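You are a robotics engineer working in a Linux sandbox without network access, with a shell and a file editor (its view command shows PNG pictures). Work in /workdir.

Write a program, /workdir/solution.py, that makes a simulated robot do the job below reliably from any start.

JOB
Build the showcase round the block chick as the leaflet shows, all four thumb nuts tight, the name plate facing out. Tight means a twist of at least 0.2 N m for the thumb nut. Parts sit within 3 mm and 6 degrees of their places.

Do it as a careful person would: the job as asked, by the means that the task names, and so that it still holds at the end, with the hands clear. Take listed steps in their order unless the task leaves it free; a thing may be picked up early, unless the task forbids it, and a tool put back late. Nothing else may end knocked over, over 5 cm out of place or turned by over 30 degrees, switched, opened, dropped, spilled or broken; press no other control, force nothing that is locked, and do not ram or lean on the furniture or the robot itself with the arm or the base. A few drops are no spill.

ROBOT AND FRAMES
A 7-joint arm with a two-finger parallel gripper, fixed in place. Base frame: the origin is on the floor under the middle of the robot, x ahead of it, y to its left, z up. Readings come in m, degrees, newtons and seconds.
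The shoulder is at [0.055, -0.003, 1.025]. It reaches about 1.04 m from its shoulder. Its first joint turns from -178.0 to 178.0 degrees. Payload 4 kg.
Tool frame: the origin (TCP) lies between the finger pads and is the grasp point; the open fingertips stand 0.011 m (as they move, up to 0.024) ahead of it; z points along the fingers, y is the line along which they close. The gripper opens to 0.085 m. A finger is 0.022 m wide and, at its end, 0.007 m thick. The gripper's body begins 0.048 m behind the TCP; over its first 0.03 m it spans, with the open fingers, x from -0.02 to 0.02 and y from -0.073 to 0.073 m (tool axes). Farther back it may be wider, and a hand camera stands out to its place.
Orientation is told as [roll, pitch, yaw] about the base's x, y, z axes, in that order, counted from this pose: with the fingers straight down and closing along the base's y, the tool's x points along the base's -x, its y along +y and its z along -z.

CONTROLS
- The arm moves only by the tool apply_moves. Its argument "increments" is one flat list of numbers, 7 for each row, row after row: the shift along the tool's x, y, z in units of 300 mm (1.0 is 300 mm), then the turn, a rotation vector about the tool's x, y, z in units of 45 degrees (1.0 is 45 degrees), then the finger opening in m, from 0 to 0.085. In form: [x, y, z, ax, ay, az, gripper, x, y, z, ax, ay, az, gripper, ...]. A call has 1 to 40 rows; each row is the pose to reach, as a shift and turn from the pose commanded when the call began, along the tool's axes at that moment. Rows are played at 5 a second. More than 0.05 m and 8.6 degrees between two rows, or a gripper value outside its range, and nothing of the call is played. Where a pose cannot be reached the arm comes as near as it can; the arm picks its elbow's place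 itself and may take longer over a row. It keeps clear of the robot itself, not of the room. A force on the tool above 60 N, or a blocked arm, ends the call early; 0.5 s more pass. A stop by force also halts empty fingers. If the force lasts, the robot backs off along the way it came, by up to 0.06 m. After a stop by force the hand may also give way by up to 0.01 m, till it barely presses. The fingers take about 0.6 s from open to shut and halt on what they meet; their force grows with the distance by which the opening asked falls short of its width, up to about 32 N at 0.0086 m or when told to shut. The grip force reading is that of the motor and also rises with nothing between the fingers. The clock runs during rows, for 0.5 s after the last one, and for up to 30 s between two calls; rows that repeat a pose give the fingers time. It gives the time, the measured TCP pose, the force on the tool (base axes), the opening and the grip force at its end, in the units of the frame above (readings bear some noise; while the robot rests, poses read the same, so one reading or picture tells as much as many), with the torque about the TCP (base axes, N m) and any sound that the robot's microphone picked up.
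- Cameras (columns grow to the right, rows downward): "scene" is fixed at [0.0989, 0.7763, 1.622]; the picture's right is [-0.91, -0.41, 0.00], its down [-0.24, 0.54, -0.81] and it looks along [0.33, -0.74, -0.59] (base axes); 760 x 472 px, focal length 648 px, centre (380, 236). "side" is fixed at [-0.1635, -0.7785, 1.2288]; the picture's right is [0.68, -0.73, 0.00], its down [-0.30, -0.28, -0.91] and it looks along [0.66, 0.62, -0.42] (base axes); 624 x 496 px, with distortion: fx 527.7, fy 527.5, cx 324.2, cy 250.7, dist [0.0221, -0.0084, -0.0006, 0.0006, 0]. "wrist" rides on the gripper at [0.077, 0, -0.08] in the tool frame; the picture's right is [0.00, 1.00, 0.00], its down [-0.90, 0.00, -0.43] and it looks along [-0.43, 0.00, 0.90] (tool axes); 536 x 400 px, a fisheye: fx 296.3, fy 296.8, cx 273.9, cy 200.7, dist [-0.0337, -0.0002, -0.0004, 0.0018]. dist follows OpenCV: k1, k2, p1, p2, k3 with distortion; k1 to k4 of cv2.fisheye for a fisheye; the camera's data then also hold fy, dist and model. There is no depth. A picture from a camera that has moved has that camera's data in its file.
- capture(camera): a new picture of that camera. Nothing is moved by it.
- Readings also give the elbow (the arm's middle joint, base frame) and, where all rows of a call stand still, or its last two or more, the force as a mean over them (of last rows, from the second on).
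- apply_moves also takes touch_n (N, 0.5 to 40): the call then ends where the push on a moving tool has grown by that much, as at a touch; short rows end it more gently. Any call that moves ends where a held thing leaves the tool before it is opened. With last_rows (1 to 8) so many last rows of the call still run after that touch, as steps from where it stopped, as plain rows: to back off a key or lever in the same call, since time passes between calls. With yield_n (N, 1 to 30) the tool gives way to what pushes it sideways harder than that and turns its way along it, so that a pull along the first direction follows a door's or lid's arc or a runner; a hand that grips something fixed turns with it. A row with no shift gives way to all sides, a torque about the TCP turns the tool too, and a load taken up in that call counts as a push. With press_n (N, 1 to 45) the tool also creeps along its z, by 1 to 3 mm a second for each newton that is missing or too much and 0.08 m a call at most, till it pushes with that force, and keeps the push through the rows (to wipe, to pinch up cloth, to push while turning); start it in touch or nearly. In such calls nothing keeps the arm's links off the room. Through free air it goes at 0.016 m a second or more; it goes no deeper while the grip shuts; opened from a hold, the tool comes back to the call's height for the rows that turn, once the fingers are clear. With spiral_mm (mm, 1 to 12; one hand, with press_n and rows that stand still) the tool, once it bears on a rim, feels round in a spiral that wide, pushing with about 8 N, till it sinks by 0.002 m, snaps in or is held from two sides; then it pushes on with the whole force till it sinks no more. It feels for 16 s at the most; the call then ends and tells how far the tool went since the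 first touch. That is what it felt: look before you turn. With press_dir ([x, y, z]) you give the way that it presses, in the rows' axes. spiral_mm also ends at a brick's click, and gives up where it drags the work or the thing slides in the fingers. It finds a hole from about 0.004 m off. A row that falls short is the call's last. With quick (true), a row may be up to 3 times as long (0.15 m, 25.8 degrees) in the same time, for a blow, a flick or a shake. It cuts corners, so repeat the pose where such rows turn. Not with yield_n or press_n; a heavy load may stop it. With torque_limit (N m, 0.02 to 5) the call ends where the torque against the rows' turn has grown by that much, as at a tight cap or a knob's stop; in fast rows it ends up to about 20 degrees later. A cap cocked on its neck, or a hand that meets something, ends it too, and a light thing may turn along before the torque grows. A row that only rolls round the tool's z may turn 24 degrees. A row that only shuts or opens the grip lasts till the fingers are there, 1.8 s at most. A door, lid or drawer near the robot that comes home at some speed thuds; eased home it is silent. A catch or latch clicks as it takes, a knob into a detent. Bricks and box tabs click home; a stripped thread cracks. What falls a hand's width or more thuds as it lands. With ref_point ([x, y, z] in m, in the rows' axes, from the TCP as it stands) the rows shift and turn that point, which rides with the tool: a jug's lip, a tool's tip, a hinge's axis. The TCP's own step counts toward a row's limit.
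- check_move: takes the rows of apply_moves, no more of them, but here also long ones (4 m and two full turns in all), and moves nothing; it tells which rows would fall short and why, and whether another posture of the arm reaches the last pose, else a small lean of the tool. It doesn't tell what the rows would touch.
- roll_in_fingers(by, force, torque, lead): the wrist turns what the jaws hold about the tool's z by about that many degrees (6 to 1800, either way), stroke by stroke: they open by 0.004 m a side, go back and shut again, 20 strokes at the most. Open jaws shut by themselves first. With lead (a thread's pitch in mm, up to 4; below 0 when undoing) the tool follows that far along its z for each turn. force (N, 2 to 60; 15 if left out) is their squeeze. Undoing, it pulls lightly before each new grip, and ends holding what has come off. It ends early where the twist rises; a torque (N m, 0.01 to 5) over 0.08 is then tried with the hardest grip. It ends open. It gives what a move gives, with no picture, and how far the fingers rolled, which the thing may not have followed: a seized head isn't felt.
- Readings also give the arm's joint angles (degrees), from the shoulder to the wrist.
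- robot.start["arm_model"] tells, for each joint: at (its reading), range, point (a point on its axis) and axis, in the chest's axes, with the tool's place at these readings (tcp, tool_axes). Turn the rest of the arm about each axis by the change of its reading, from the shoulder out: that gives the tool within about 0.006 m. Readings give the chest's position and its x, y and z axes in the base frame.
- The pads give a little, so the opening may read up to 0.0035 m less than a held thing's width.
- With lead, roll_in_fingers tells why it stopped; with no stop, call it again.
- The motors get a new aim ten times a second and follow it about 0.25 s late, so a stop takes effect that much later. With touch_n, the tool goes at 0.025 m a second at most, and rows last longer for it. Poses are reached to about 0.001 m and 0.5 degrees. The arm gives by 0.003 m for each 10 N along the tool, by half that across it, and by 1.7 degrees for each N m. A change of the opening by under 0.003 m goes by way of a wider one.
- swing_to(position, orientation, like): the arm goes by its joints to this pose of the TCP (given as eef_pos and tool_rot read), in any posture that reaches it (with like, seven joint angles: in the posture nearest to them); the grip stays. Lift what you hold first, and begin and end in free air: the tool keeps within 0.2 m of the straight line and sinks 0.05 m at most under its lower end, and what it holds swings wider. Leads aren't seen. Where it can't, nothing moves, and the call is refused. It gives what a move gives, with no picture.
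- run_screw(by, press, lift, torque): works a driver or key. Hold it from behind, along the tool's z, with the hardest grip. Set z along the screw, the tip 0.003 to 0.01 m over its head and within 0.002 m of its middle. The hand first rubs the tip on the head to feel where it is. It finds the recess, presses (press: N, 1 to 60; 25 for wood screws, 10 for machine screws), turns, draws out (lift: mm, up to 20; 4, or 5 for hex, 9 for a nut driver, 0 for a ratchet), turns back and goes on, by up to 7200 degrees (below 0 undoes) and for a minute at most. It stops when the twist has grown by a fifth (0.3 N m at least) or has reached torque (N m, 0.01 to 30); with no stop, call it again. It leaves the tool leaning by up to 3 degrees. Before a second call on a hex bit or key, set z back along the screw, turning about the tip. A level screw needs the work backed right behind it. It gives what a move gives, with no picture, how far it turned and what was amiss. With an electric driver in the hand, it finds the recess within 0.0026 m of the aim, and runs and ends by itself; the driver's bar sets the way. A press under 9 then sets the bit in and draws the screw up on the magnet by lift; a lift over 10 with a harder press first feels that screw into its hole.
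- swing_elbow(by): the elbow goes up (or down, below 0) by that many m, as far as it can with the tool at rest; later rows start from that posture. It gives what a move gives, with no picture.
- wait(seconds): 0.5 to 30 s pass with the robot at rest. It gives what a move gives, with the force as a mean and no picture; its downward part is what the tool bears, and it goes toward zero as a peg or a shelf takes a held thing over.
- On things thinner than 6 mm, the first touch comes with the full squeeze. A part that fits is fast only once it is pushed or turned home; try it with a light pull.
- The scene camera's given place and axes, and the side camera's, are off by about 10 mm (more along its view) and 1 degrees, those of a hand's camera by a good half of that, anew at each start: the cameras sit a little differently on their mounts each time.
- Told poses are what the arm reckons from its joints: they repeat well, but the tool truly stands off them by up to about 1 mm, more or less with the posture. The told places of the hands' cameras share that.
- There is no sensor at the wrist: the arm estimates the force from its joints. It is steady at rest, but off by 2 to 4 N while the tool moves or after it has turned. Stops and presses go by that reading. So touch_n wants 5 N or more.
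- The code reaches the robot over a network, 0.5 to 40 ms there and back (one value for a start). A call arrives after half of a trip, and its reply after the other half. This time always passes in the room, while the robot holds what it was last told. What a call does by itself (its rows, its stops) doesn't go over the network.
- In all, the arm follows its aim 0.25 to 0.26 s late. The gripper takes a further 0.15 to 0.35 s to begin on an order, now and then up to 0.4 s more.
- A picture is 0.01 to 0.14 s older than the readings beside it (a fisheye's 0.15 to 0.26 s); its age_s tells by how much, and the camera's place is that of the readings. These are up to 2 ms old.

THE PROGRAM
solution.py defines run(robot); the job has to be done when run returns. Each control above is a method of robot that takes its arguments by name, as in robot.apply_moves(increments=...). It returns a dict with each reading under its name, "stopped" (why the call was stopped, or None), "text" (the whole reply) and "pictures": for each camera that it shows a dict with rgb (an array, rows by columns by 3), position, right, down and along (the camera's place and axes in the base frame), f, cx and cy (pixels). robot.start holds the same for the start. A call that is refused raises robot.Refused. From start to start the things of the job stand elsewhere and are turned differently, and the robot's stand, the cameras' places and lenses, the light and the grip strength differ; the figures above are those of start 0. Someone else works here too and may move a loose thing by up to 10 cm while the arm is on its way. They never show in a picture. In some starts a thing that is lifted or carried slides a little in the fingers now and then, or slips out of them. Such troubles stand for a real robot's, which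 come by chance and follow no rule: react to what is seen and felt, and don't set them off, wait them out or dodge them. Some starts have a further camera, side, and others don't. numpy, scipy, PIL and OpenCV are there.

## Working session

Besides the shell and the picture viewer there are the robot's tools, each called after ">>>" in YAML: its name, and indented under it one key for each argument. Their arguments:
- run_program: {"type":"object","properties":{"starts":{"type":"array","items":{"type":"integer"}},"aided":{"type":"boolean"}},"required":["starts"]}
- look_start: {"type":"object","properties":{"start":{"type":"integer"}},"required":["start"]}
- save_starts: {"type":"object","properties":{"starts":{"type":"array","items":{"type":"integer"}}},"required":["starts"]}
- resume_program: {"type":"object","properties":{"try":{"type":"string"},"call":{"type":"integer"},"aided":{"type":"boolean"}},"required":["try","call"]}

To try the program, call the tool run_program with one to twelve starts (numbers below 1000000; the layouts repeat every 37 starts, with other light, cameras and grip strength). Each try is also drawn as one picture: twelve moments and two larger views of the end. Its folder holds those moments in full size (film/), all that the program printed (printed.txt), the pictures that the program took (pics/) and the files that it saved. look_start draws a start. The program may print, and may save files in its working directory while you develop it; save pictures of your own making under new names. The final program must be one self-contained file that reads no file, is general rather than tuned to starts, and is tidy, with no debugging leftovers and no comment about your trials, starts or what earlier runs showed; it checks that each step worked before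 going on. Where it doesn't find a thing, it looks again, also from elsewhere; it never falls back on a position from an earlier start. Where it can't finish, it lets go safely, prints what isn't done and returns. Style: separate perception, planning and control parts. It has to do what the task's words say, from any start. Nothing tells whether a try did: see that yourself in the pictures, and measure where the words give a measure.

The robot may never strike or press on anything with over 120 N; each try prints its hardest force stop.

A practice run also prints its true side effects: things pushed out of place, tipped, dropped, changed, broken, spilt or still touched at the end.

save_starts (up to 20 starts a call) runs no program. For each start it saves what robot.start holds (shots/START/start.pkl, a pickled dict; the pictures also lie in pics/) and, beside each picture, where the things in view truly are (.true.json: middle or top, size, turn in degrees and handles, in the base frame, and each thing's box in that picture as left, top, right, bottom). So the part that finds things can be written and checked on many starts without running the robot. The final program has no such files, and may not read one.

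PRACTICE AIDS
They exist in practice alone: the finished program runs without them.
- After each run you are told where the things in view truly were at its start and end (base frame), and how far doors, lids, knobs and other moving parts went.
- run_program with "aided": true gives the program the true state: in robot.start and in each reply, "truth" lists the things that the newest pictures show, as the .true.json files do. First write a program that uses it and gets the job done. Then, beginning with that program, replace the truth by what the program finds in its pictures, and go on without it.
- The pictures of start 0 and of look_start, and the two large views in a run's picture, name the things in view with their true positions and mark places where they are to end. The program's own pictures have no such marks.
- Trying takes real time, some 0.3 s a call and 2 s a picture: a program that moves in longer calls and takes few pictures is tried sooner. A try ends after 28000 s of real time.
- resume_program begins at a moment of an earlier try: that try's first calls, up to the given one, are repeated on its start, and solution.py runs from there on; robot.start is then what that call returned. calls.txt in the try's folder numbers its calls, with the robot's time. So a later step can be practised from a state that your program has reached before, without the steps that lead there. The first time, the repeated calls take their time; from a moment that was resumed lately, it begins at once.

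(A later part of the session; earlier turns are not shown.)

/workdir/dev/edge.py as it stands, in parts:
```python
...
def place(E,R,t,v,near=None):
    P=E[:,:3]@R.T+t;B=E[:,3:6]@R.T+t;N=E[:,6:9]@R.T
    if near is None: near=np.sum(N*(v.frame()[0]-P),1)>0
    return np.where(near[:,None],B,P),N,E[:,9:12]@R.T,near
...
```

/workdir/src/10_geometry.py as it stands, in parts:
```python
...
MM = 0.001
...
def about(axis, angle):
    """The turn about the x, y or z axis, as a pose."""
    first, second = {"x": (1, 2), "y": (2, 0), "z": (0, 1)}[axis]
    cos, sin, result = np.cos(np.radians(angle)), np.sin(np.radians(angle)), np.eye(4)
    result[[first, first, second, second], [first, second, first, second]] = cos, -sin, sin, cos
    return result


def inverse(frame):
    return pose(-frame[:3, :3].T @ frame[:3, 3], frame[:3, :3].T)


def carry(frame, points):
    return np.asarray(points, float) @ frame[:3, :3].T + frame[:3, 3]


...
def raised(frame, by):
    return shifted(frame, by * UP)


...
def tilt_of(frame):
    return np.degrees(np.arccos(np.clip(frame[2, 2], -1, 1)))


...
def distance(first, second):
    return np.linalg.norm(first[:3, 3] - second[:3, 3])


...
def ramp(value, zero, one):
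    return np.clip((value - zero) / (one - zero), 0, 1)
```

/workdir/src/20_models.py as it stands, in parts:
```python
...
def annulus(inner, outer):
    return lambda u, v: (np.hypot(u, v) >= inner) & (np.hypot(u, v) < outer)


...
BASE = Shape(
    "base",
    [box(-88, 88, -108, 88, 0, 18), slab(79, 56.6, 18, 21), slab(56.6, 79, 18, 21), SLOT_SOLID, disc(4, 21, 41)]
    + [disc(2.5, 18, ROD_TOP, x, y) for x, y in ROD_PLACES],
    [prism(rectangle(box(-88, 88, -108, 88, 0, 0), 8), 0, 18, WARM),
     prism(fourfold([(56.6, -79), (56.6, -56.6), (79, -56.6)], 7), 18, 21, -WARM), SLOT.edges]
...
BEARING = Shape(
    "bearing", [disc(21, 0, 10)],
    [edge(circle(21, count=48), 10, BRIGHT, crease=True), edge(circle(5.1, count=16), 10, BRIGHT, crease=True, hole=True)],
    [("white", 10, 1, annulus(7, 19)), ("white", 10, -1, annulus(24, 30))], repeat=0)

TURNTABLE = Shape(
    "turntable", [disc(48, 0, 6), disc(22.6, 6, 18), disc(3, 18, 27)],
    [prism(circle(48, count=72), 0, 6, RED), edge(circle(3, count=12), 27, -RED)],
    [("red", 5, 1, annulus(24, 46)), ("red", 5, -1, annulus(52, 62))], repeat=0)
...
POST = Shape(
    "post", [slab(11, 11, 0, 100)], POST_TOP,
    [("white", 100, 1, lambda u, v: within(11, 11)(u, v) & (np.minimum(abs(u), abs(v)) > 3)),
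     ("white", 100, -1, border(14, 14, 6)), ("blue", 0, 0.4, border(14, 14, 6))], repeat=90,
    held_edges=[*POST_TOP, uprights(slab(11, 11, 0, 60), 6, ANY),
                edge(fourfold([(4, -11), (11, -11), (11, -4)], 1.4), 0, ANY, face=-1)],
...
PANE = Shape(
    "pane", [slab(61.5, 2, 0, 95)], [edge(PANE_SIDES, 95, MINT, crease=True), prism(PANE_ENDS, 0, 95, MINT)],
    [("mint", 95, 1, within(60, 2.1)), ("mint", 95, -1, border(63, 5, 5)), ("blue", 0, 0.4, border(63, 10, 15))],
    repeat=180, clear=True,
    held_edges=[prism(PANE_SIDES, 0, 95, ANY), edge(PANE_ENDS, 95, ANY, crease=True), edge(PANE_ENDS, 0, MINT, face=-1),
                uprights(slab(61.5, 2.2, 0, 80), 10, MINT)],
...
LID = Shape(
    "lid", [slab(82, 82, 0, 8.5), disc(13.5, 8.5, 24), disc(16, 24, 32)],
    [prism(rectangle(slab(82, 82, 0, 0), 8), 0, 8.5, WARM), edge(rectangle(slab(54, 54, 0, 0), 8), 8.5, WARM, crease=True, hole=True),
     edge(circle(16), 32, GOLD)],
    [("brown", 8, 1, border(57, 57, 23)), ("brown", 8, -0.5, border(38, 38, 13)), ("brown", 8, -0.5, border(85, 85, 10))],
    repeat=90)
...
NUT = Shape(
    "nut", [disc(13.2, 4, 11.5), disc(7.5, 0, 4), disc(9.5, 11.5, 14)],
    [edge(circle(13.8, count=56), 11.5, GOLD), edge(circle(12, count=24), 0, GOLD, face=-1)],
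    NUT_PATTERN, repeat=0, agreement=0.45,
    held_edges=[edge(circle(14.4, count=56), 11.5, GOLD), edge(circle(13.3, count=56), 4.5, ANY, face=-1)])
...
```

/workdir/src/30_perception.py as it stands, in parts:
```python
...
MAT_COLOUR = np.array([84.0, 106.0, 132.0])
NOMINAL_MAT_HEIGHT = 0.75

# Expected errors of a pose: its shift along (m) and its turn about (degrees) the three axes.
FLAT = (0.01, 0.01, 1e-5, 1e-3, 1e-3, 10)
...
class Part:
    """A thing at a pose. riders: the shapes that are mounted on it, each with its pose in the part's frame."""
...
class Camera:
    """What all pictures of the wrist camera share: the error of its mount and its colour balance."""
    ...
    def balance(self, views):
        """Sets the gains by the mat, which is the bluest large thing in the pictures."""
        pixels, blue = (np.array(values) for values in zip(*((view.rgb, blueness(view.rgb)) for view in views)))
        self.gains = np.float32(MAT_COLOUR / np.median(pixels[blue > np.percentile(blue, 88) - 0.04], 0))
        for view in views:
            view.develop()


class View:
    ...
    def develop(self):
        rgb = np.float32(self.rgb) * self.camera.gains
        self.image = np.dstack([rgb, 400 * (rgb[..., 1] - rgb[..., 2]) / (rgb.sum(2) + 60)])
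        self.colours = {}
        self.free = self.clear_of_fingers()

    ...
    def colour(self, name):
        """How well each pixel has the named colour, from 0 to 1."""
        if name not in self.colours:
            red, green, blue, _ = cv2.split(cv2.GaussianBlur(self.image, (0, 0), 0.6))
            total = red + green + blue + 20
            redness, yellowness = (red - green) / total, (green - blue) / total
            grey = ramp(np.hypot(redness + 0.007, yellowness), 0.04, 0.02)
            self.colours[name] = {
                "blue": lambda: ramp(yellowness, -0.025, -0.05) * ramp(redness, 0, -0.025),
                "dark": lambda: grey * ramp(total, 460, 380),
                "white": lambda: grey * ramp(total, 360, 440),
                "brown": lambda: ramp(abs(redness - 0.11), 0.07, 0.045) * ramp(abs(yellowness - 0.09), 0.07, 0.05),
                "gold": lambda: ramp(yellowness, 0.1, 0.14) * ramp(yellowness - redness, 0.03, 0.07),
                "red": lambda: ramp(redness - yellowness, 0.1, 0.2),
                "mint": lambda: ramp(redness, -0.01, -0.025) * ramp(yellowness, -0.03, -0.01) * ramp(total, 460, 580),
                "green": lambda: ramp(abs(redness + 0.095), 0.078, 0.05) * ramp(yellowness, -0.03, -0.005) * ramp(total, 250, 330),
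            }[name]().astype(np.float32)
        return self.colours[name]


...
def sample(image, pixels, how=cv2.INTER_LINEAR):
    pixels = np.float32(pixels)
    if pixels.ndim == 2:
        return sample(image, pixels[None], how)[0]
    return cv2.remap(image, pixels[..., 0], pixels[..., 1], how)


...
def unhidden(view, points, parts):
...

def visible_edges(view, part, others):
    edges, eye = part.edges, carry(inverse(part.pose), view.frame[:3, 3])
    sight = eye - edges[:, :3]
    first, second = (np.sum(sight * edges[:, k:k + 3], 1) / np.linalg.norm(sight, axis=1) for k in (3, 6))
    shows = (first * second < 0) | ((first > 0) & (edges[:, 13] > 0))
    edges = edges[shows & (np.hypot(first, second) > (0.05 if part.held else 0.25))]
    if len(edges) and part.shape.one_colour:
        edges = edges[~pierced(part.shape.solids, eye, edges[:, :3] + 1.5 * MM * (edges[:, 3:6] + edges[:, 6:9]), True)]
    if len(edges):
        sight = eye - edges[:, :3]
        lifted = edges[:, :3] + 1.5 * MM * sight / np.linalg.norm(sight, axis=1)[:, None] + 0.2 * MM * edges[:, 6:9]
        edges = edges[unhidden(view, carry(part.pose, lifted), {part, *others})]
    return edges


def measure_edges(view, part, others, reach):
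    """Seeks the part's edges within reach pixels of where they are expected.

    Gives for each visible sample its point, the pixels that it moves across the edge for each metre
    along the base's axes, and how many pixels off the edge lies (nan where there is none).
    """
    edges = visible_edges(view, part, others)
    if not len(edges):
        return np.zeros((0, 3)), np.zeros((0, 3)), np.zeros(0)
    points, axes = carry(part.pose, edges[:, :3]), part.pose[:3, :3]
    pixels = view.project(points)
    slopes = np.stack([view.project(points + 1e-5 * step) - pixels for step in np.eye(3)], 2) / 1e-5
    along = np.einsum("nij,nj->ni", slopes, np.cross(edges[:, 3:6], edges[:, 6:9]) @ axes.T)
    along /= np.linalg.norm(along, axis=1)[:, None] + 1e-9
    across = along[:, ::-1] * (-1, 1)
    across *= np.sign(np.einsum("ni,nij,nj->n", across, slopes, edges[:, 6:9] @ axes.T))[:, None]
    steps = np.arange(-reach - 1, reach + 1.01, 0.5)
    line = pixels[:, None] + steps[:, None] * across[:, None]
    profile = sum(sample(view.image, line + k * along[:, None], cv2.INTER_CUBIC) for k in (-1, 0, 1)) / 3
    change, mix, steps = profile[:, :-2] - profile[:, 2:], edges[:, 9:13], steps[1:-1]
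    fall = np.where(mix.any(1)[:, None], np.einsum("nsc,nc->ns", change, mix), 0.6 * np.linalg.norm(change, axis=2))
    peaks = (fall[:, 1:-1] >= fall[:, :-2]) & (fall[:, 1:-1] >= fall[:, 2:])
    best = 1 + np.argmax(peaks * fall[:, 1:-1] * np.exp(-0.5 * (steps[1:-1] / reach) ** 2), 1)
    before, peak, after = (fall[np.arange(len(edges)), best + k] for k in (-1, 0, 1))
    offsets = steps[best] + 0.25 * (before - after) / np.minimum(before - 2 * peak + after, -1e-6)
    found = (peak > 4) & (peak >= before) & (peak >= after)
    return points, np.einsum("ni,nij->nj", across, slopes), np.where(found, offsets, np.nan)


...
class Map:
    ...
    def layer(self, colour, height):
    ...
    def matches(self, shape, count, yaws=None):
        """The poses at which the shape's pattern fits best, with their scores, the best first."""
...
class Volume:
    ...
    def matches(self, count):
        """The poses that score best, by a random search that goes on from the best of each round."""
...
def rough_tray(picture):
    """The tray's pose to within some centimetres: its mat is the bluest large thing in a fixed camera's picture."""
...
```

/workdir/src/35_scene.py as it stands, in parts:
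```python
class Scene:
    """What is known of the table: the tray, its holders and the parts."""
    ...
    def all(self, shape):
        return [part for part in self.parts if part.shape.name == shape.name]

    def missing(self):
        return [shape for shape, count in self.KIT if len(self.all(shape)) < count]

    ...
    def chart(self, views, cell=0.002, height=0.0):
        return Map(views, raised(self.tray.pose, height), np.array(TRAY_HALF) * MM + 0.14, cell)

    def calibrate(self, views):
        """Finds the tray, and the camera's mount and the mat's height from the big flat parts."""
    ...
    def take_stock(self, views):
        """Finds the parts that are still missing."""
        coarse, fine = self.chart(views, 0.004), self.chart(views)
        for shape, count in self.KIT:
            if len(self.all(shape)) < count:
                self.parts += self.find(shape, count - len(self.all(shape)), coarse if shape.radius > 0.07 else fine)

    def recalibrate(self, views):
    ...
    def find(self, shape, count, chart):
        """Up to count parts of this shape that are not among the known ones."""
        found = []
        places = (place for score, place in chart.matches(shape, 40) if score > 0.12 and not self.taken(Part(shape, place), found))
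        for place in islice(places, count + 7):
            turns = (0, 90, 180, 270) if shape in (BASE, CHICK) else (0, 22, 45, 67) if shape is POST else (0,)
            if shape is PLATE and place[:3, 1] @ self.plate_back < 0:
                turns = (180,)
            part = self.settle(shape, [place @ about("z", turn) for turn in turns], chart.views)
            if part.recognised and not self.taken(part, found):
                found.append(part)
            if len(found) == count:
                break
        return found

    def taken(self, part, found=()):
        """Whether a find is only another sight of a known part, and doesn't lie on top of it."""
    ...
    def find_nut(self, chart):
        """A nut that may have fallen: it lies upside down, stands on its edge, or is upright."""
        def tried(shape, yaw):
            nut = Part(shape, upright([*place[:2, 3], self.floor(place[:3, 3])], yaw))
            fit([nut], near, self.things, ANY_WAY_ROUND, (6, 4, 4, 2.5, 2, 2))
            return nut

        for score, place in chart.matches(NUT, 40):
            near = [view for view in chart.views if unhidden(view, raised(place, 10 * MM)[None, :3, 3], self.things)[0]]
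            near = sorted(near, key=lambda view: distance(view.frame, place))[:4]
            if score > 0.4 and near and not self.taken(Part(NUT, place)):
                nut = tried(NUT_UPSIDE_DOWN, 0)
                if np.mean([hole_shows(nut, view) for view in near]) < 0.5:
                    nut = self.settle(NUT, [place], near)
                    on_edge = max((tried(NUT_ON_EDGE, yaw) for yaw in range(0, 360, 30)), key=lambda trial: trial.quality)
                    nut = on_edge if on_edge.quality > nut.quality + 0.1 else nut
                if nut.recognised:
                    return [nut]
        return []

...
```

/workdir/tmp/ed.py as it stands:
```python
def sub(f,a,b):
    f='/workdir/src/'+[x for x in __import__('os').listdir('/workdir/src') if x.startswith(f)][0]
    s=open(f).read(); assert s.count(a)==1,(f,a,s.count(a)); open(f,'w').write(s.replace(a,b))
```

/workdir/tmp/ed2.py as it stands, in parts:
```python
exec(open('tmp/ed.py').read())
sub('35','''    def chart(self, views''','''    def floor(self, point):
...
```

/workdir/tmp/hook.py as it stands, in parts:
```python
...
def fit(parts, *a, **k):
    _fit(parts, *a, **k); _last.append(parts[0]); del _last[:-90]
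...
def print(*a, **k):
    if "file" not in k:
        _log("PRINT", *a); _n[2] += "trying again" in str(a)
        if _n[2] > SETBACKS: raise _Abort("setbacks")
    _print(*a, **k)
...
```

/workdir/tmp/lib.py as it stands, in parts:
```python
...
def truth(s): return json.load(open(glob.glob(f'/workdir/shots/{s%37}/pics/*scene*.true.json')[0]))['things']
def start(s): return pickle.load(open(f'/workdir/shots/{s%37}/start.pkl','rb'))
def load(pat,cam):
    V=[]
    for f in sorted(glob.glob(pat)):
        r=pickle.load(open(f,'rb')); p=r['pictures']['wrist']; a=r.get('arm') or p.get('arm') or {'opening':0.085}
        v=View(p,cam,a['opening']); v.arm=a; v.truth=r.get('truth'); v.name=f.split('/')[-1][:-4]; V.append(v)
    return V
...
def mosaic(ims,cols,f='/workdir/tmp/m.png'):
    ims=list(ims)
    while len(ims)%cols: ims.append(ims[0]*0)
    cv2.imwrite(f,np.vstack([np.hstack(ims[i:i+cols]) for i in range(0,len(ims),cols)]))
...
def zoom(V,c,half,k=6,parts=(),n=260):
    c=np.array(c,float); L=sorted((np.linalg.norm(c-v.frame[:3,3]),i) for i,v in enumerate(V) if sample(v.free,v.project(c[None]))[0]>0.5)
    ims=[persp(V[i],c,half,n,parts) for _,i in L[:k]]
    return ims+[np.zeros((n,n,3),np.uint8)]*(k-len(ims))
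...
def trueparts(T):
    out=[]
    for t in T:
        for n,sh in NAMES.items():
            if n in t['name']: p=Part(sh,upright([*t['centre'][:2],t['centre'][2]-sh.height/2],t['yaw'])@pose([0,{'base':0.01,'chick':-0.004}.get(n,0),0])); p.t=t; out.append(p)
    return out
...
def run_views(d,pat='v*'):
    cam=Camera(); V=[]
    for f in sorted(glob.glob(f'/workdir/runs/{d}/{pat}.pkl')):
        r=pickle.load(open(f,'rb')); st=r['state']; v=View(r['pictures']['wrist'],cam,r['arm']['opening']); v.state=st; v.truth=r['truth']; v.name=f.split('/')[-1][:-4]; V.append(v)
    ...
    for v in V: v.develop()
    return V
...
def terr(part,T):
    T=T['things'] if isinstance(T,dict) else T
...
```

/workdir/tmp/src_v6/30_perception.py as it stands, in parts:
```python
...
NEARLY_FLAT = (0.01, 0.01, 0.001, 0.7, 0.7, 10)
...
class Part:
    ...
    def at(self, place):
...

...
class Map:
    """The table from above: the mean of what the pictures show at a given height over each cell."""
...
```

```bash
cd /workdir; cat tmp/o1.txt | tail -5; grep -h "survey bearing" runs/028_start120/log.txt; cat > tmp/s6.py <<'EOF'
exec(open('tmp/lib.py').read())
ims=[]
for d,sh in (('028_start120',BEARING),('028_start66',PANE)):
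    s=int(d.split('start')[1]); V=run_views(d,'v0[01]*')[:10]; cam=Camera()
    for v in V: v.camera=cam
    sc=Scene(V[0].state['tray']); sc.camera=cam; sc.calibrate(V); T=truth(s)
    old=sc.settle
    def settle(shape,starts,views):
        r=old(shape,starts,views)
        if shape is sh: print('  ',terr(Part(sh,starts[0]),T)[0],terr(r,T)[0],'q%.2f'%r.quality,r.edges_seen,'tilt%.0f'%tilt_of(r.pose))
        return r
    sc.settle=settle; sc.take_stock(V); print(d,cam.gains,[(round(a,2),terr(Part(sh,p),T)[0].round()) for a,p in sc.chart(V).matches(sh,3)])
    p=sc.all(sh)[0]; ims+=zoom(V,p.middle,0.08,4,sc.all(sh),400)
mosaic(ims,4)
EOF
OMP_NUM_THREADS=1 python3 tmp/s6.py
```

```text
028_start108 True [] worst ('turntable', np.float64(1.8899711553506116)) 15s
028_start120 True [] worst ('bearing', np.float64(437.44066607854313)) 16s
028_start154 True [] worst ('pane', np.float64(1.5335528817290722)) 13s
019_start38 True [] worst ('turntable', np.float64(2.019362208122266)) 13s
019_start39 True [] worst ('chick', np.float64(2.0077268921588898)) 15s
  54.3 c40   survey bearing [-19.2 532.3 764.6] y-43.2 t34.8 q0.53 ERR[-437.4  214.2   14.7]
   [ 272.91 -518.25    0.97] [ 272.91 -518.25   -8.03] q0.00 64 tilt0
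   [140.83 296.47   0.97] [143.77 293.66  -0.53] q0.33 238 tilt9
   [-450.41  206.58    0.97] [-436.74  214.76   14.94] q0.56 94 tilt35
028_start120 [0.82 0.89 1.02] [(np.float64(0.52), array([ 273., -518.,    1.])), (np.float64(0.51), array([141., 296.,   1.])), (np.float64(0.49), array([-450.,  207.,    1.]))]
   [-1.87  0.61  0.71] [-1.2   0.33  0.71] q0.84 260 tilt0
   [-1.44  1.03  0.71] [-0.79  1.1   0.71] q0.91 244 tilt0
   [ 186.64 -102.23    0.71] [ 186.96 -102.04    0.71] q0.12 68 tilt0
   [-18.71 -41.65   0.71] [-21.32 -44.26   0.71] q0.18 179 tilt0
   [ 205.02 -129.1     0.71] [ 211.87 -134.66    0.71] q0.22 76 tilt0
   [1.52 1.19 0.71] [-1.1   1.04  0.71] q0.91 250 tilt0
   [-34.27 -26.09   0.71] [-43.59 -25.95   0.71] q0.33 150 tilt0
   [173.91 -83.84   0.71] [176.38 -82.18   0.71] q0.11 84 tilt0
   [ -1.74 -58.63   0.71] [ -4.43 -61.34   0.71] q0.20 170 tilt0
   [ 46.64 -47.06   0.71] [ 43.87 -43.52   0.71] q0.37 251 tilt0
   [ 13.81 -74.18   0.71] [ 11.26 -76.78   0.71] q0.17 180 tilt0
028_start66 [0.8  0.88 0.97] [(np.float64(1.01), array([-2.,  1.,  1.])), (np.float64(0.97), array([-1.,  1.,  1.])), (np.float64(0.88), array([ 14., -15.,   1.]))]
```

View /workdir/tmp/m.png

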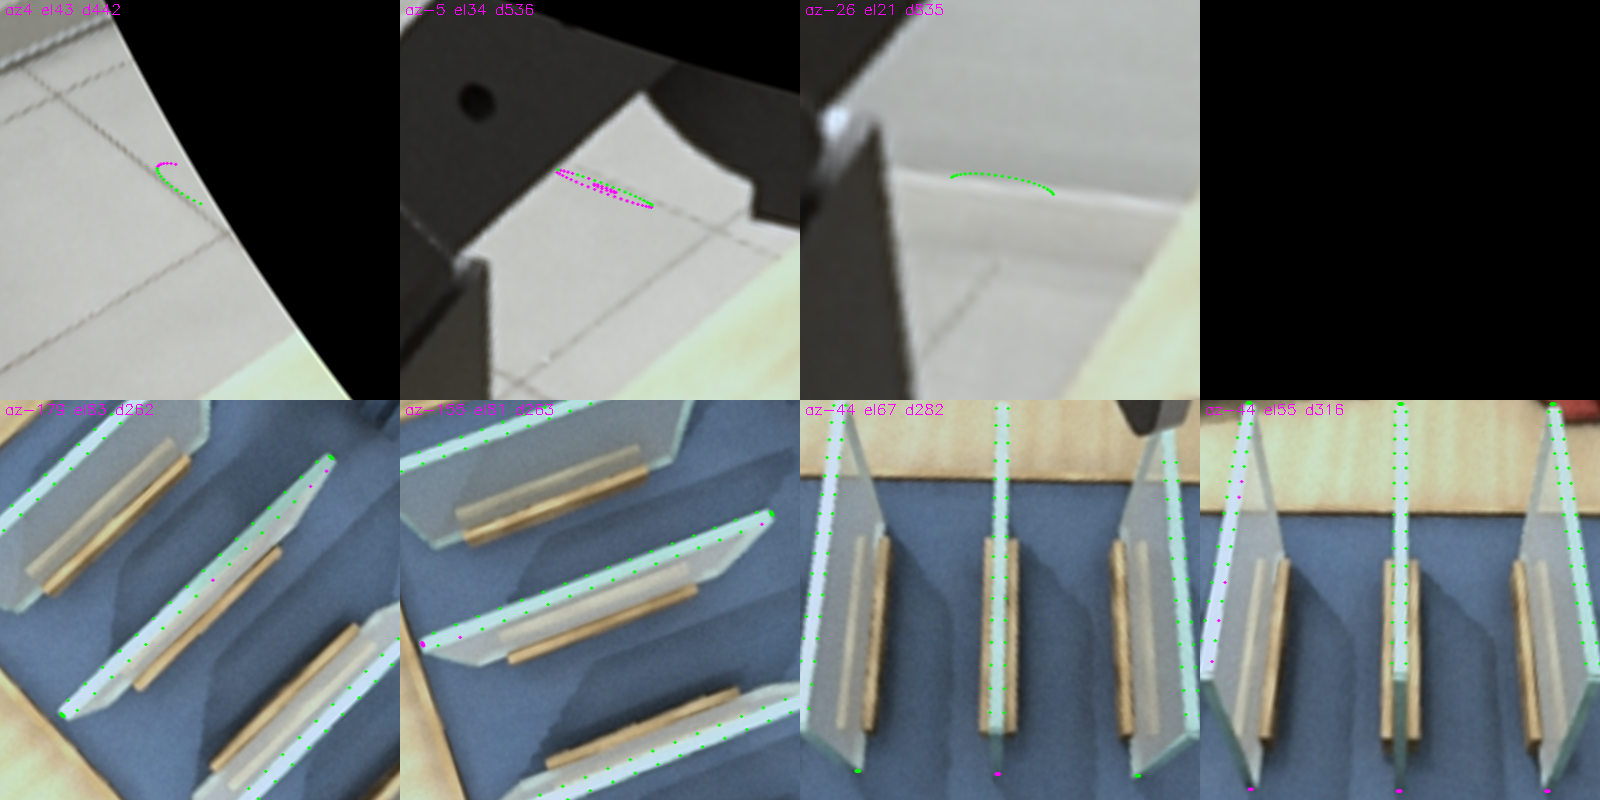

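```bash
cd /workdir; cat > tmp/ed3.py <<'EOF'
exec(open('tmp/ed.py').read())
sub('30','''        """How well each pixel has the named colour, from 0 to 1."""
        if name not in self.colours:
            red, green, blue, _ = cv2.split(cv2.GaussianBlur(self.image, (0, 0), 0.6))
''','''        """How well each pixel has the named colour, from 0 to 1. A channel that is overexposed is taken to be the brightest."""
        if name not in self.colours:
            rgb, clipped = self.image[..., :3], ramp(np.float32(self.rgb), 235, 250)
            red, green, blue = cv2.split(cv2.GaussianBlur(rgb + clipped * (rgb.max(2, keepdims=True) - rgb), (0, 0), 0.6))
''')
sub('30','''                "mint": lambda: ramp(redness, -0.01, -0.025) * ramp(yellowness, -0.03, -0.01) * ramp(total, 460, 580),''',
'''                "mint": lambda: np.maximum(ramp(redness, -0.01, -0.025), clipped[..., 1] * grey)
                * ramp(yellowness, -0.03, -0.01) * ramp(total, 460, 580),''')
sub('20','''("white", 10, -1, annulus(24, 30))]''','''("white", 10, -1, annulus(24, 30)), ("blue", 0, 0.3, annulus(24, 30))]''')
sub('35','''        places = (place for score, place in chart.matches(shape, 40) if score > 0.12 and not self.taken(Part(shape, place), found))
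''','''        places = (place for score, place in chart.matches(shape, 40)
                  if score > 0.12 and not self.taken(Part(shape, place), found) and near_views(chart.views, place))
''')
sub('35','''            near = [view for view in chart.views if unhidden(view, raised(place, 10 * MM)[None, :3, 3], self.things)[0]]
            near = sorted(near, key=lambda view: distance(view.frame, place))[:4]
''','''            near = near_views(chart.views, raised(place, 10 * MM), self.things)[:4]
''')
sub('30','''def visible_edges(''','''def near_views(views, place, parts=()):
    """The pictures that show a place from near by, the nearest first."""
    views = [view for view in views if distance(view.frame, place) < 0.42 and unhidden(view, place[None, :3, 3], parts)[0]]
    return sorted(views, key=lambda view: distance(view.frame, place))


def visible_edges(''')
EOF
python3 tmp/ed3.py; cat > tmp/s5.py <<'EOF'
exec(open('tmp/lib.py').read())
for a in sys.argv[1:]:
    d,*g=a.split(':'); s=int(d.split('start')[1]); V=run_views(d,'v0[01]*')[:10]; cam=Camera()
    for v in V:
        v.camera=cam
        if g: v.rgb=np.clip(v.rgb*np.array(g[0].split(','),float),0,255).astype(np.uint8)
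    sc=Scene(V[0].state['tray']); sc.camera=cam; t0=time.time(); sc.calibrate(V); sc.take_stock(V); sc.recalibrate(V)
    T=truth(s); E=[(p.shape.name,np.abs(terr(p,T)[0]).max()) for p in sc.parts if p.shape is not NUT]; w=max(E,key=lambda e:e[1]); q=min(sc.parts,key=lambda p:p.quality-p.shape.agreement)
    print(a[:3],a[9:],sc.calibrated,[x.name for x in sc.missing()],'worst %s %.1f'%w,'lowq %s %.2f'%(q.shape.name,q.quality),'near %.2f'%max(distance(near_views(V,p.pose)[0].frame,p.pose) for p in sc.parts),flush=True)
EOF
export OMP_NUM_THREADS=1; (timeout 560 python3 tmp/s5.py $(ls runs | grep ^028) 019_start38:1.3,1.2,1.1 019_start39:1.1,1.25,1.35 019_start41:1.3,1.3,1.3 019_start42:0.75,0.75,0.75 019_start48:1.3,1.15,1.3 019_start51:1.15,1.3,1.15 > tmp/o1.txt 2>&1 &) ; timeout 560 python3 tmp/s5.py $(ls runs | grep ^019) 028_start66:1.1,1.1,1.1 028_start120:1.1,1.1,1.1 028_start148:1.1,1.1,1.1 028_start108:1.1,1.1,1.1 028_start154:0.8,0.8,0.8 028_start133:0.8,0.8,0.8; sleep 10; cat tmp/o1.txt
```

```text
019 38 True [] worst turntable 2.0 lowq nut 0.71 near 0.39
019 39 True [] worst chick 1.9 lowq pane 0.83 near 0.37
019 41 True [] worst pane 1.7 lowq post 0.79 near 0.36
019 42 True [] worst pane 2.8 lowq pane 0.78 near 0.37
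019 48 True [] worst pane 1.6 lowq pane 0.75 near 0.36
019 51 True [] worst lid 2.6 lowq pane 0.76 near 0.36
019 52 True [] worst pane 1.6 lowq post 0.70 near 0.37
019 57 True [] worst pane 2.7 lowq pane 0.73 near 0.38
019 61 True [] worst pane 1.9 lowq pane 0.81 near 0.37
019 62 True [] worst pane 1.8 lowq chick 0.75 near 0.36
028 108 True [] worst turntable 1.9 lowq pane 0.69 near 0.36
028 120 True [] worst chick 1.2 lowq chick 0.71 near 0.37
028 121 True [] worst turntable 2.1 lowq chick 0.70 near 0.37
028 123 False ['lid', 'turntable'] worst chick 8.4 lowq pane 0.72 near 0.41
028 126 True [] worst chick 3.4 lowq chick 0.66 near 0.37
028 133 True [] worst pane 1.9 lowq pane 0.78 near 0.35
028 135 True [] worst pane 1.2 lowq chick 0.74 near 0.37
028 148 True [] worst pane 0.7 lowq pane 0.62 near 0.37
028 149 True [] worst turntable 1.5 lowq base 0.83 near 0.38
028 154 True [] worst pane 1.5 lowq pane 0.78 near 0.37
Traceback (most recent call last):
  File "/workdir/tmp/s5.py", line 3, in <module>
    d,*g=a.split(':'); s=int(d.split('start')[1]); V=run_views(d,'v0[01]*')[:10]; cam=Camera()
                                                     ~~~~~~~~~^^^^^^^^^^^^^
  File "<string>", line 74, in run_views
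IndexError: list index out of range
```

```bash
cd /workdir; export OMP_NUM_THREADS=1; head -5 runs/028_start123/log.txt | cut -c1-200; ls runs/028_start123 | grep -c "^v0[0-2].*view_from"; timeout 500 python3 tmp/s5.py 019_start70 028_start66:1.1,1.1,1.1 028_start120:1.1,1.1,1.1 028_start148:1.1,1.1,1.1 028_start108:1.1,1.1,1.1 028_start154:0.8,0.8,0.8 028_start133:0.8,0.8,0.8; tail -8 tmp/o1.txt; cat > tmp/s7.py <<'EOF'
exec(open('tmp/lib.py').read())
d='028_start123'; s=123; V=run_views(d,'v0[01]*')[:10]; cam=Camera()
for v in V: v.camera=cam
sc=Scene(V[0].state['tray']); sc.camera=cam; cam.balance(V); print(cam.gains); T=truth(s)
ch=Map(V,sc.tray.pose,(0.62,0.38),0.004)
for sh in (LID,TURNTABLE,BASE): print(sh.name,[(round(a,2),terr(Part(sh,p),T)[0].round()) for a,p in ch.matches(sh,3)])
ims=[cv2.cvtColor(np.uint8(ch.layer(c,5)[::-1]*255),8) for c in ('brown','red','dark','blue','gold')]+[cv2.resize(np.uint8(np.clip(V[1].image[...,2::-1],0,255)),(310,190))]
mosaic([cv2.resize(i,None,fx=1.6,fy=1.6) for i in ims],3)
EOF
python3 tmp/s7.py
```

```text
  49.0 c40 mount [1.  2.2 4.3] [-0.4 -0.3  0.5] tray [558.8 325.7 748.5] y-45.0 t0.0
  49.0 c40   survey base [587.6 353.9 748.5] y-45.1 t0.0 q0.89 ERR[ 0.5  0.8 -0.5] dy-0.1
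  49.0 c40   survey lid [807.3 162.5 748.5] y-45.0 t0.0 q0.97 ERR[ 1.3 -0.5 -0.5] dy0.0
  49.0 c40   survey turntable [711.7  38.4 748.5] y-45.0 t0.0 q0.98 ERR[ 0.7 -0.6 -0. ]
  49.0 c40   survey post [513.2 520.6 748.5] y45.1 t0.0 q0.88 ERR[ 0.2  0.6 -0.5] dy0.1
27
019 70 True [] worst turntable 1.3 lowq nut 0.66 near 0.37
028 66:1.1,1.1,1.1 True [] worst chick 2.6 lowq pane 0.75 near 0.36
028 120:1.1,1.1,1.1 True [] worst chick 1.2 lowq chick 0.73 near 0.37
028 148:1.1,1.1,1.1 True ['post', 'pane'] worst pane 1.3 lowq pane 0.48 near 0.37
028 108:1.1,1.1,1.1 True ['post'] worst pane 4.0 lowq pane 0.50 near 0.37
028 154:0.8,0.8,0.8 True [] worst pane 1.5 lowq post 0.79 near 0.37
028 133:0.8,0.8,0.8 True [] worst lid 1.8 lowq pane 0.77 near 0.35
028 158 True [] worst pane 2.9 lowq pane 0.78 near 0.37
028 66 True [] worst pane 2.0 lowq chick 0.75 near 0.36
019 38:1.3,1.2,1.1 True ['pane'] worst turntable 2.6 lowq pane 0.67 near 0.39
019 39:1.1,1.25,1.35 True ['pane'] worst pane 2.4 lowq pane 0.50 near 0.37
019 41:1.3,1.3,1.3 True ['pane'] worst pane 3.8 lowq pane 0.54 near 0.36
019 42:0.75,0.75,0.75 True [] worst pane 2.8 lowq pane 0.79 near 0.37
019 48:1.3,1.15,1.3 True [] worst bearing 1.4 lowq post 0.79 near 0.36
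019 51:1.15,1.3,1.15 True ['pane'] worst lid 2.6 lowq pane 0.58 near 0.36
[0.99 0.98 1.12]
lid [(np.float64(0.35), array([-242.,  181.,    1.])), (np.float64(0.33), array([-1., 12.,  1.])), (np.float64(0.29), array([-96.,  92.,   1.]))]
turntable [(np.float64(0.38), array([-468.,  857.,    1.])), (np.float64(0.35), array([-406.,  753.,    1.])), (np.float64(0.31), array([-452.,  773.,    1.]))]
base [(np.float64(0.87), array([5., 4., 1.])), (np.float64(0.64), array([-13.,  19.,   1.])), (np.float64(0.59), array([18., 24.,  1.]))]
```

View /workdir/tmp/m.png

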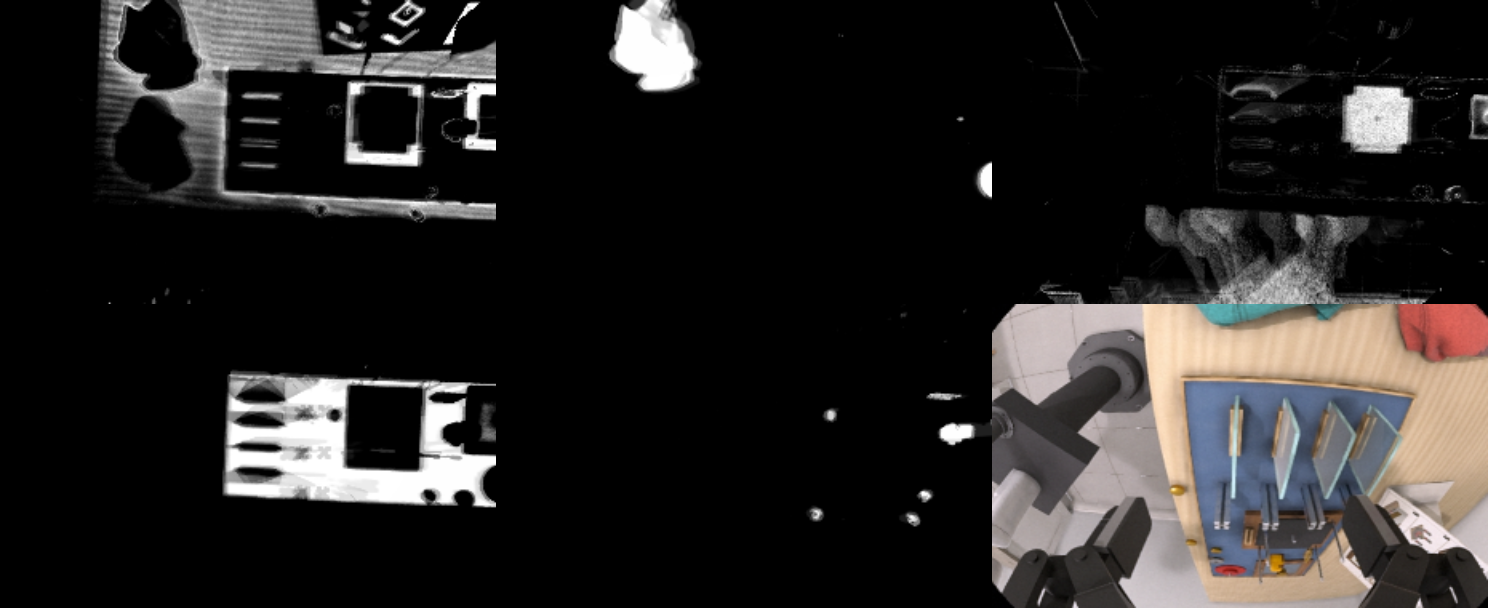

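```bash
cd /workdir; export OMP_NUM_THREADS=1; cat > tmp/s6.py <<'EOF'
exec(open('tmp/lib.py').read())
ims=[]; sh=PANE
for d,g in (('019_start41',(1.3,1.3,1.3)),('019_start38',(1.3,1.2,1.1)),('028_start148',(1.1,1.1,1.1))):
    s=int(d.split('start')[1]); V=run_views(d,'v0[01]*')[:10]; cam=Camera()
    for v in V: v.camera=cam; v.rgb=np.clip(v.rgb*np.array(g),0,255).astype(np.uint8)
    sc=Scene(V[0].state['tray']); sc.camera=cam; sc.calibrate(V); T=truth(s); ch=sc.chart(V); print(d,cam.gains)
    for sh in (PANE,POST):
      M=ch.matches(sh,40)
      for p in trueparts(T):
        if p.shape is sh:
            k=min(range(40),key=lambda k:np.linalg.norm((M[k][1][:3,3]-p.position)[:2])); r=sc.settle(sh,[M[k][1]@about('z',a) for a in ((0,) if sh is PANE else (0,22,45,67))],V)
            print('  ',sh.name,k,'%.2f'%M[k][0],terr(Part(sh,M[k][1]),T)[0],terr(r,T)[0],'q%.2f'%r.quality)
            if sh is PANE: ims+=zoom(V,p.middle+(0,0,.03),0.08,1,[r],400)
mosaic(ims,4)
EOF
python3 tmp/s6.py; cat > tmp/r2.py <<'EOF'
exec(open('tmp/lib.py').read())
import os
old=blueness
def b2(k):
    def f(rgb):
        red, green, blue = cv2.split(cv2.GaussianBlur(np.float32(rgb), (0, 0), 1))
        return (blue - red - k*np.maximum(0,2*green-red-blue)) / (red + green + blue + 30)
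    return f
for k in (0,1,2):
    blueness=b2(k); E=[]
    for d in sorted(os.listdir('shots'),key=int):
        st=pickle.load(open(f'shots/{d}/start.pkl','rb')); T=truth(int(d)); t=[x for x in T if 'tray' in x['name']]
        r=rough_tray(st['pictures']['scene'])
        P=np.array([x['centre'] for x in T if any(n in x['name'] for n in ('pane','lid','turntable','post'))]); L=carry(inverse(r),P)[:,:2]
        E.append((np.abs((L.max(0)+L.min(0))/2).max(),d))
    print(k,[(round(e,2),d) for e,d in sorted(E)[::-1][:6]],flush=True)
EOF
timeout 400 python3 tmp/r2.py
```

```text
019_start41 [0.69 0.73 0.75]
   pane 2 0.92 [-0.42 -1.02  1.79] [-1.31 -0.53  1.79] q0.58
   pane 3 0.89 [ 0.03 -0.61  1.79] [-1.09  0.32  1.79] q0.56
   pane 1 0.97 [ 0.47 -0.2   1.79] [0.04 0.46 1.79] q0.56
   pane 0 1.02 [-1.5   0.63  1.79] [-1.06  0.64  1.79] q0.71
   post 3 0.98 [-1.02 -1.12  2.29] [0.7  0.05 2.29] q0.66
   post 1 1.20 [-0.09  0.78  2.29] [-0.6  -0.52  2.29] q0.74
   post 2 1.12 [0.43 0.26 2.29] [ 0.24 -0.69  2.29] q0.85
   post 0 1.20 [-1.47 -0.68  2.29] [-0.77  0.13  2.29] q0.82
019_start38 [0.74 0.8  0.85]
   pane 3 1.05 [ 1.36 -0.59  0.57] [0.56 0.67 0.57] q0.54
   pane 2 1.05 [ 0.79 -1.17  0.57] [ 0.05 -0.02  0.57] q0.65
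   pane 0 1.21 [-0.19  0.67  0.57] [0.13 0.84 0.57] q0.73
   pane 1 1.14 [ 0.66 -1.33  0.57] [ 0.17 -0.24  0.57] q0.77
   post 1 1.22 [1.19 0.75 1.07] [ 0.48 -0.37  1.07] q0.72
   post 0 1.24 [0.7  0.24 1.07] [ 0.1  -0.71  1.07] q0.77
   post 2 1.18 [1.2  0.73 1.07] [ 0.83 -0.16  1.07] q0.84
   post 3 1.16 [-0.7  -1.19  1.07] [ 0.4  -0.69  1.07] q0.87
028_start148 [0.67 0.71 0.75]
   pane 3 1.00 [ 0.04 -1.22 -0.98] [-0.49 -0.   -0.98] q0.44
   pane 0 1.15 [ 0.04 -1.22 -0.98] [-0.8   0.65 -0.98] q0.46
   pane 1 1.13 [ 0.04  0.78 -0.98] [ 0.21  0.27 -0.98] q0.56
   pane 2 1.06 [ 0.04  0.78 -0.98] [-0.3   1.1  -0.98] q0.57
   post 3 1.05 [ 1.03 -0.22 -0.48] [ 0.44 -0.25 -0.48] q0.51
   post 1 1.18 [ 1.03 -0.22 -0.48] [-0.32 -0.15 -0.48] q0.74
   post 2 1.13 [-0.97 -0.22 -0.48] [ 0.03 -0.15 -0.48] q0.83
   post 0 1.19 [-0.97 -0.22 -0.48] [ 0.15 -0.23 -0.48] q0.79
0 [(np.float64(0.47), '155'), (np.float64(0.39), '6'), (np.float64(0.33), '22'), (np.float64(0.33), '123'), (np.float64(0.23), '112'), (np.float64(0.22), '159')]
1 [(np.float64(0.74), '130'), (np.float64(0.06), '0'), (np.float64(0.06), '5'), (np.float64(0.05), '28'), (np.float64(0.05), '1'), (np.float64(0.05), '111')]
2 [(np.float64(0.75), '130'), (np.float64(0.06), '0'), (np.float64(0.06), '5'), (np.float64(0.05), '28'), (np.float64(0.05), '1'), (np.float64(0.05), '111')]
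```

View /workdir/tmp/m.png

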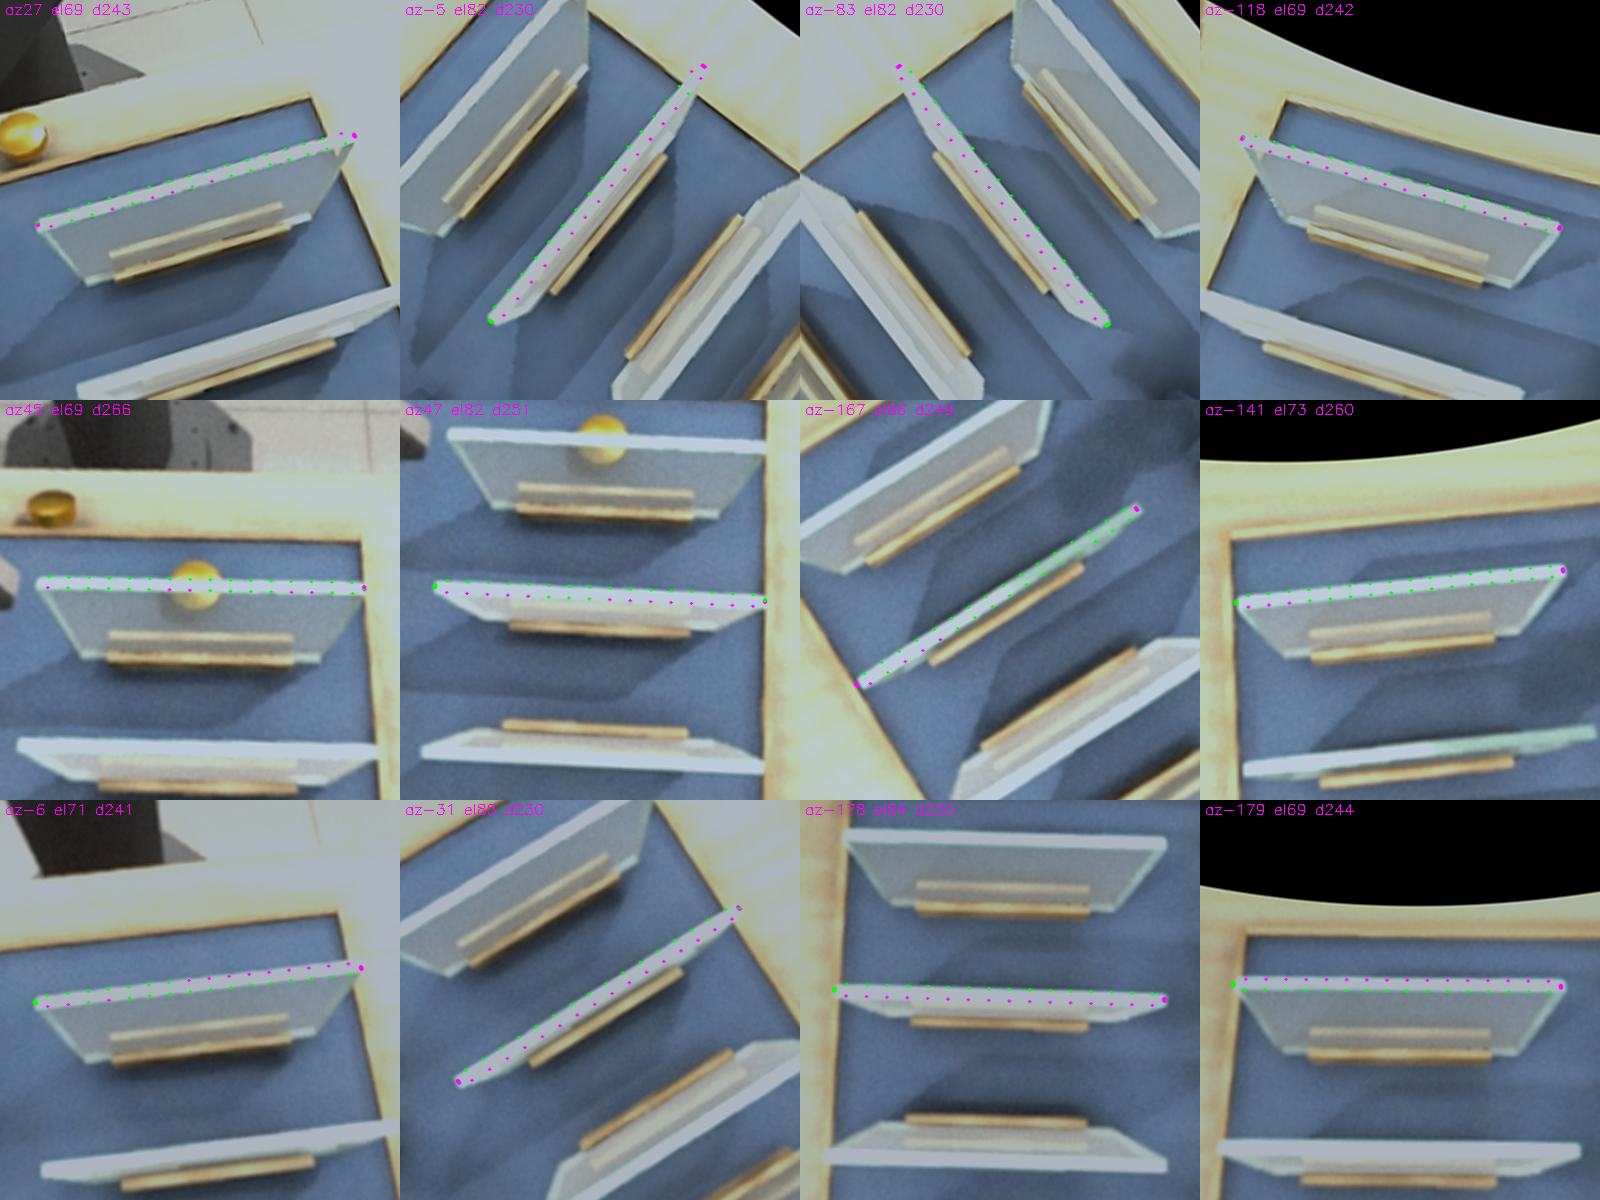

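```bash
cd /workdir; export OMP_NUM_THREADS=1; cat > tmp/ed4.py <<'EOF'
exec(open('tmp/ed.py').read())
sub('30','''    found = (peak > 4) & (peak >= before)''','''    inner, outer = (sample(view.clipped, pixels + (offsets + side)[:, None] * across).mean(1) for side in (-2, 2))
    offsets -= GLARE * (inner - outer)
    found = (peak > 4) & (peak >= before)''')
sub('30','''NOMINAL_MAT_HEIGHT = 0.75
''','''NOMINAL_MAT_HEIGHT = 0.75
GLARE = 0.5  # how many pixels an overexposed face spreads beyond its edge
''')
sub('30','''            rgb, clipped = self.image[..., :3], ramp(np.float32(self.rgb), 235, 250)
''','''            rgb, clipped = self.image[..., :3], self.clipped
''')
sub('30','''        self.colours = {}
''','''        self.colours, self.clipped = {}, ramp(np.float32(self.rgb), 235, 250)
''')
EOF
python3 tmp/ed4.py; cat > tmp/s8.py <<'EOF'
exec(open('tmp/lib.py').read())
for d,g in (('019_start41',1.3),('019_start38',(1.3,1.2,1.1)),('028_start148',1.1),('028_start148',1),('028_start108',1),('028_start66',1),('019_start57',1),('019_start42',1)):
    s=int(d.split('start')[1]); V=run_views(d,'v0[01]*')[:10]; cam=V[0].camera; cam.gains=np.float32(cam.gains/np.array(g))
    for v in V: v.rgb=np.clip(v.rgb*np.array(g),0,255).astype(np.uint8); v.develop()
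    P=trueparts(truth(s)); o=[]
    for GLARE in (0,0.4,0.7,1.0):
        q={}
        for p in P:
            r=p.at(p.pose); fit([r],V,[x for x in P if x is not p],NEARLY_FLAT,(4,2.5,2)); q.setdefault(p.shape.name,[]).append(r.quality)
        o.append(' '.join('%d'%(100*np.min(q[k])) for k in ('pane','post','bearing','chick','name plate')))
    print(d,g,cam.gains,' | '.join(o),flush=True)
EOF
(timeout 500 python3 tmp/s8.py > tmp/o1.txt 2>&1 &); cat > tmp/r2.py <<'EOF'
exec(open('tmp/lib.py').read())
import os
def mk(k,grey):
    def f(rgb):
        x=np.float32(rgb); 
        if grey: x=x*(x.mean()/np.median(x,(0,1)))**np.array(grey,np.float32)
        red, green, blue = cv2.split(cv2.GaussianBlur(np.float32(x), (0, 0), 1))
        return (blue - red - k*np.maximum(0,2*green-red-blue)) / (red + green + blue + 30)
    return f
def lin(k):
    def f(rgb):
        red, green, blue = cv2.split(cv2.GaussianBlur(np.float32(rgb), (0, 0), 1))
        return (blue - (1-k)*red - k*green) / (red + green + blue + 30)
    return f
for name,blueness in (('k.5',mk(.5,0)),('k1grey',mk(1,(1,1,1))),('lin.6',lin(.6)),('lin.8',lin(.8))):
    E=[]
    for d in sorted(os.listdir('shots'),key=int):
        st=pickle.load(open(f'shots/{d}/start.pkl','rb')); T=truth(int(d))
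        r=rough_tray(st['pictures']['scene'])
        P=np.array([x['centre'] for x in T if any(n in x['name'] for n in ('pane','lid','turntable','post'))]); L=carry(inverse(r),P)[:,:2]
        E.append((float(np.abs((L.max(0)+L.min(0))/2).max()),d))
    print(name,[(round(e,2),d) for e,d in sorted(E)[::-1][:5]],flush=True)
EOF
timeout 500 python3 tmp/r2.py; cat tmp/o1.txt
```

```text
k.5 [(0.06, '0'), (0.06, '5'), (0.05, '28'), (0.05, '1'), (0.05, '111')]
k1grey [(0.74, '130'), (0.07, '155'), (0.06, '0'), (0.06, '5'), (0.05, '28')]
lin.6 [(0.07, '155'), (0.06, '5'), (0.05, '28'), (0.05, '7'), (0.05, '1')]
lin.8 [(0.74, '106'), (0.72, '130'), (0.07, '155'), (0.06, '5'), (0.05, '7')]
019_start41 1.3 [0.68 0.72 0.75] 54 66 97 74 97 | 57 72 98 75 96 | 58 73 99 73 96 | 58 70 93 73 96
019_start38 (1.3, 1.2, 1.1) [0.73 0.8  0.86] 61 73 78 78 96 | 73 86 86 77 96 | 72 91 87 78 96 | 73 88 85 79 96
028_start148 1.1 [0.67 0.7  0.75] 47 52 95 81 97 | 60 66 100 81 97 | 61 73 100 78 97 | 62 73 100 78 97
028_start148 1 [0.74 0.77 0.82] 72 70 100 79 97 | 75 79 100 78 97 | 74 80 100 78 97 | 74 78 100 76 97
028_start108 1 [0.79 0.84 0.92] 73 76 94 71 95 | 77 84 98 72 95 | 75 84 98 72 95 | 75 83 98 69 94
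028_start66 1 [0.8  0.88 0.97] 85 85 98 39 95 | 82 85 100 41 94 | 82 85 100 41 95 | 81 80 96 43 95
019_start57 1 [0.89 0.95 1.01] 85 82 100 77 98 | 85 82 100 77 98 | 86 81 100 76 98 | 85 81 100 77 98
019_start42 1 [1.01 1.09 1.14] 85 86 100 81 89 | 85 86 100 81 89 | 85 86 100 81 90 | 85 80 100 80 90
```

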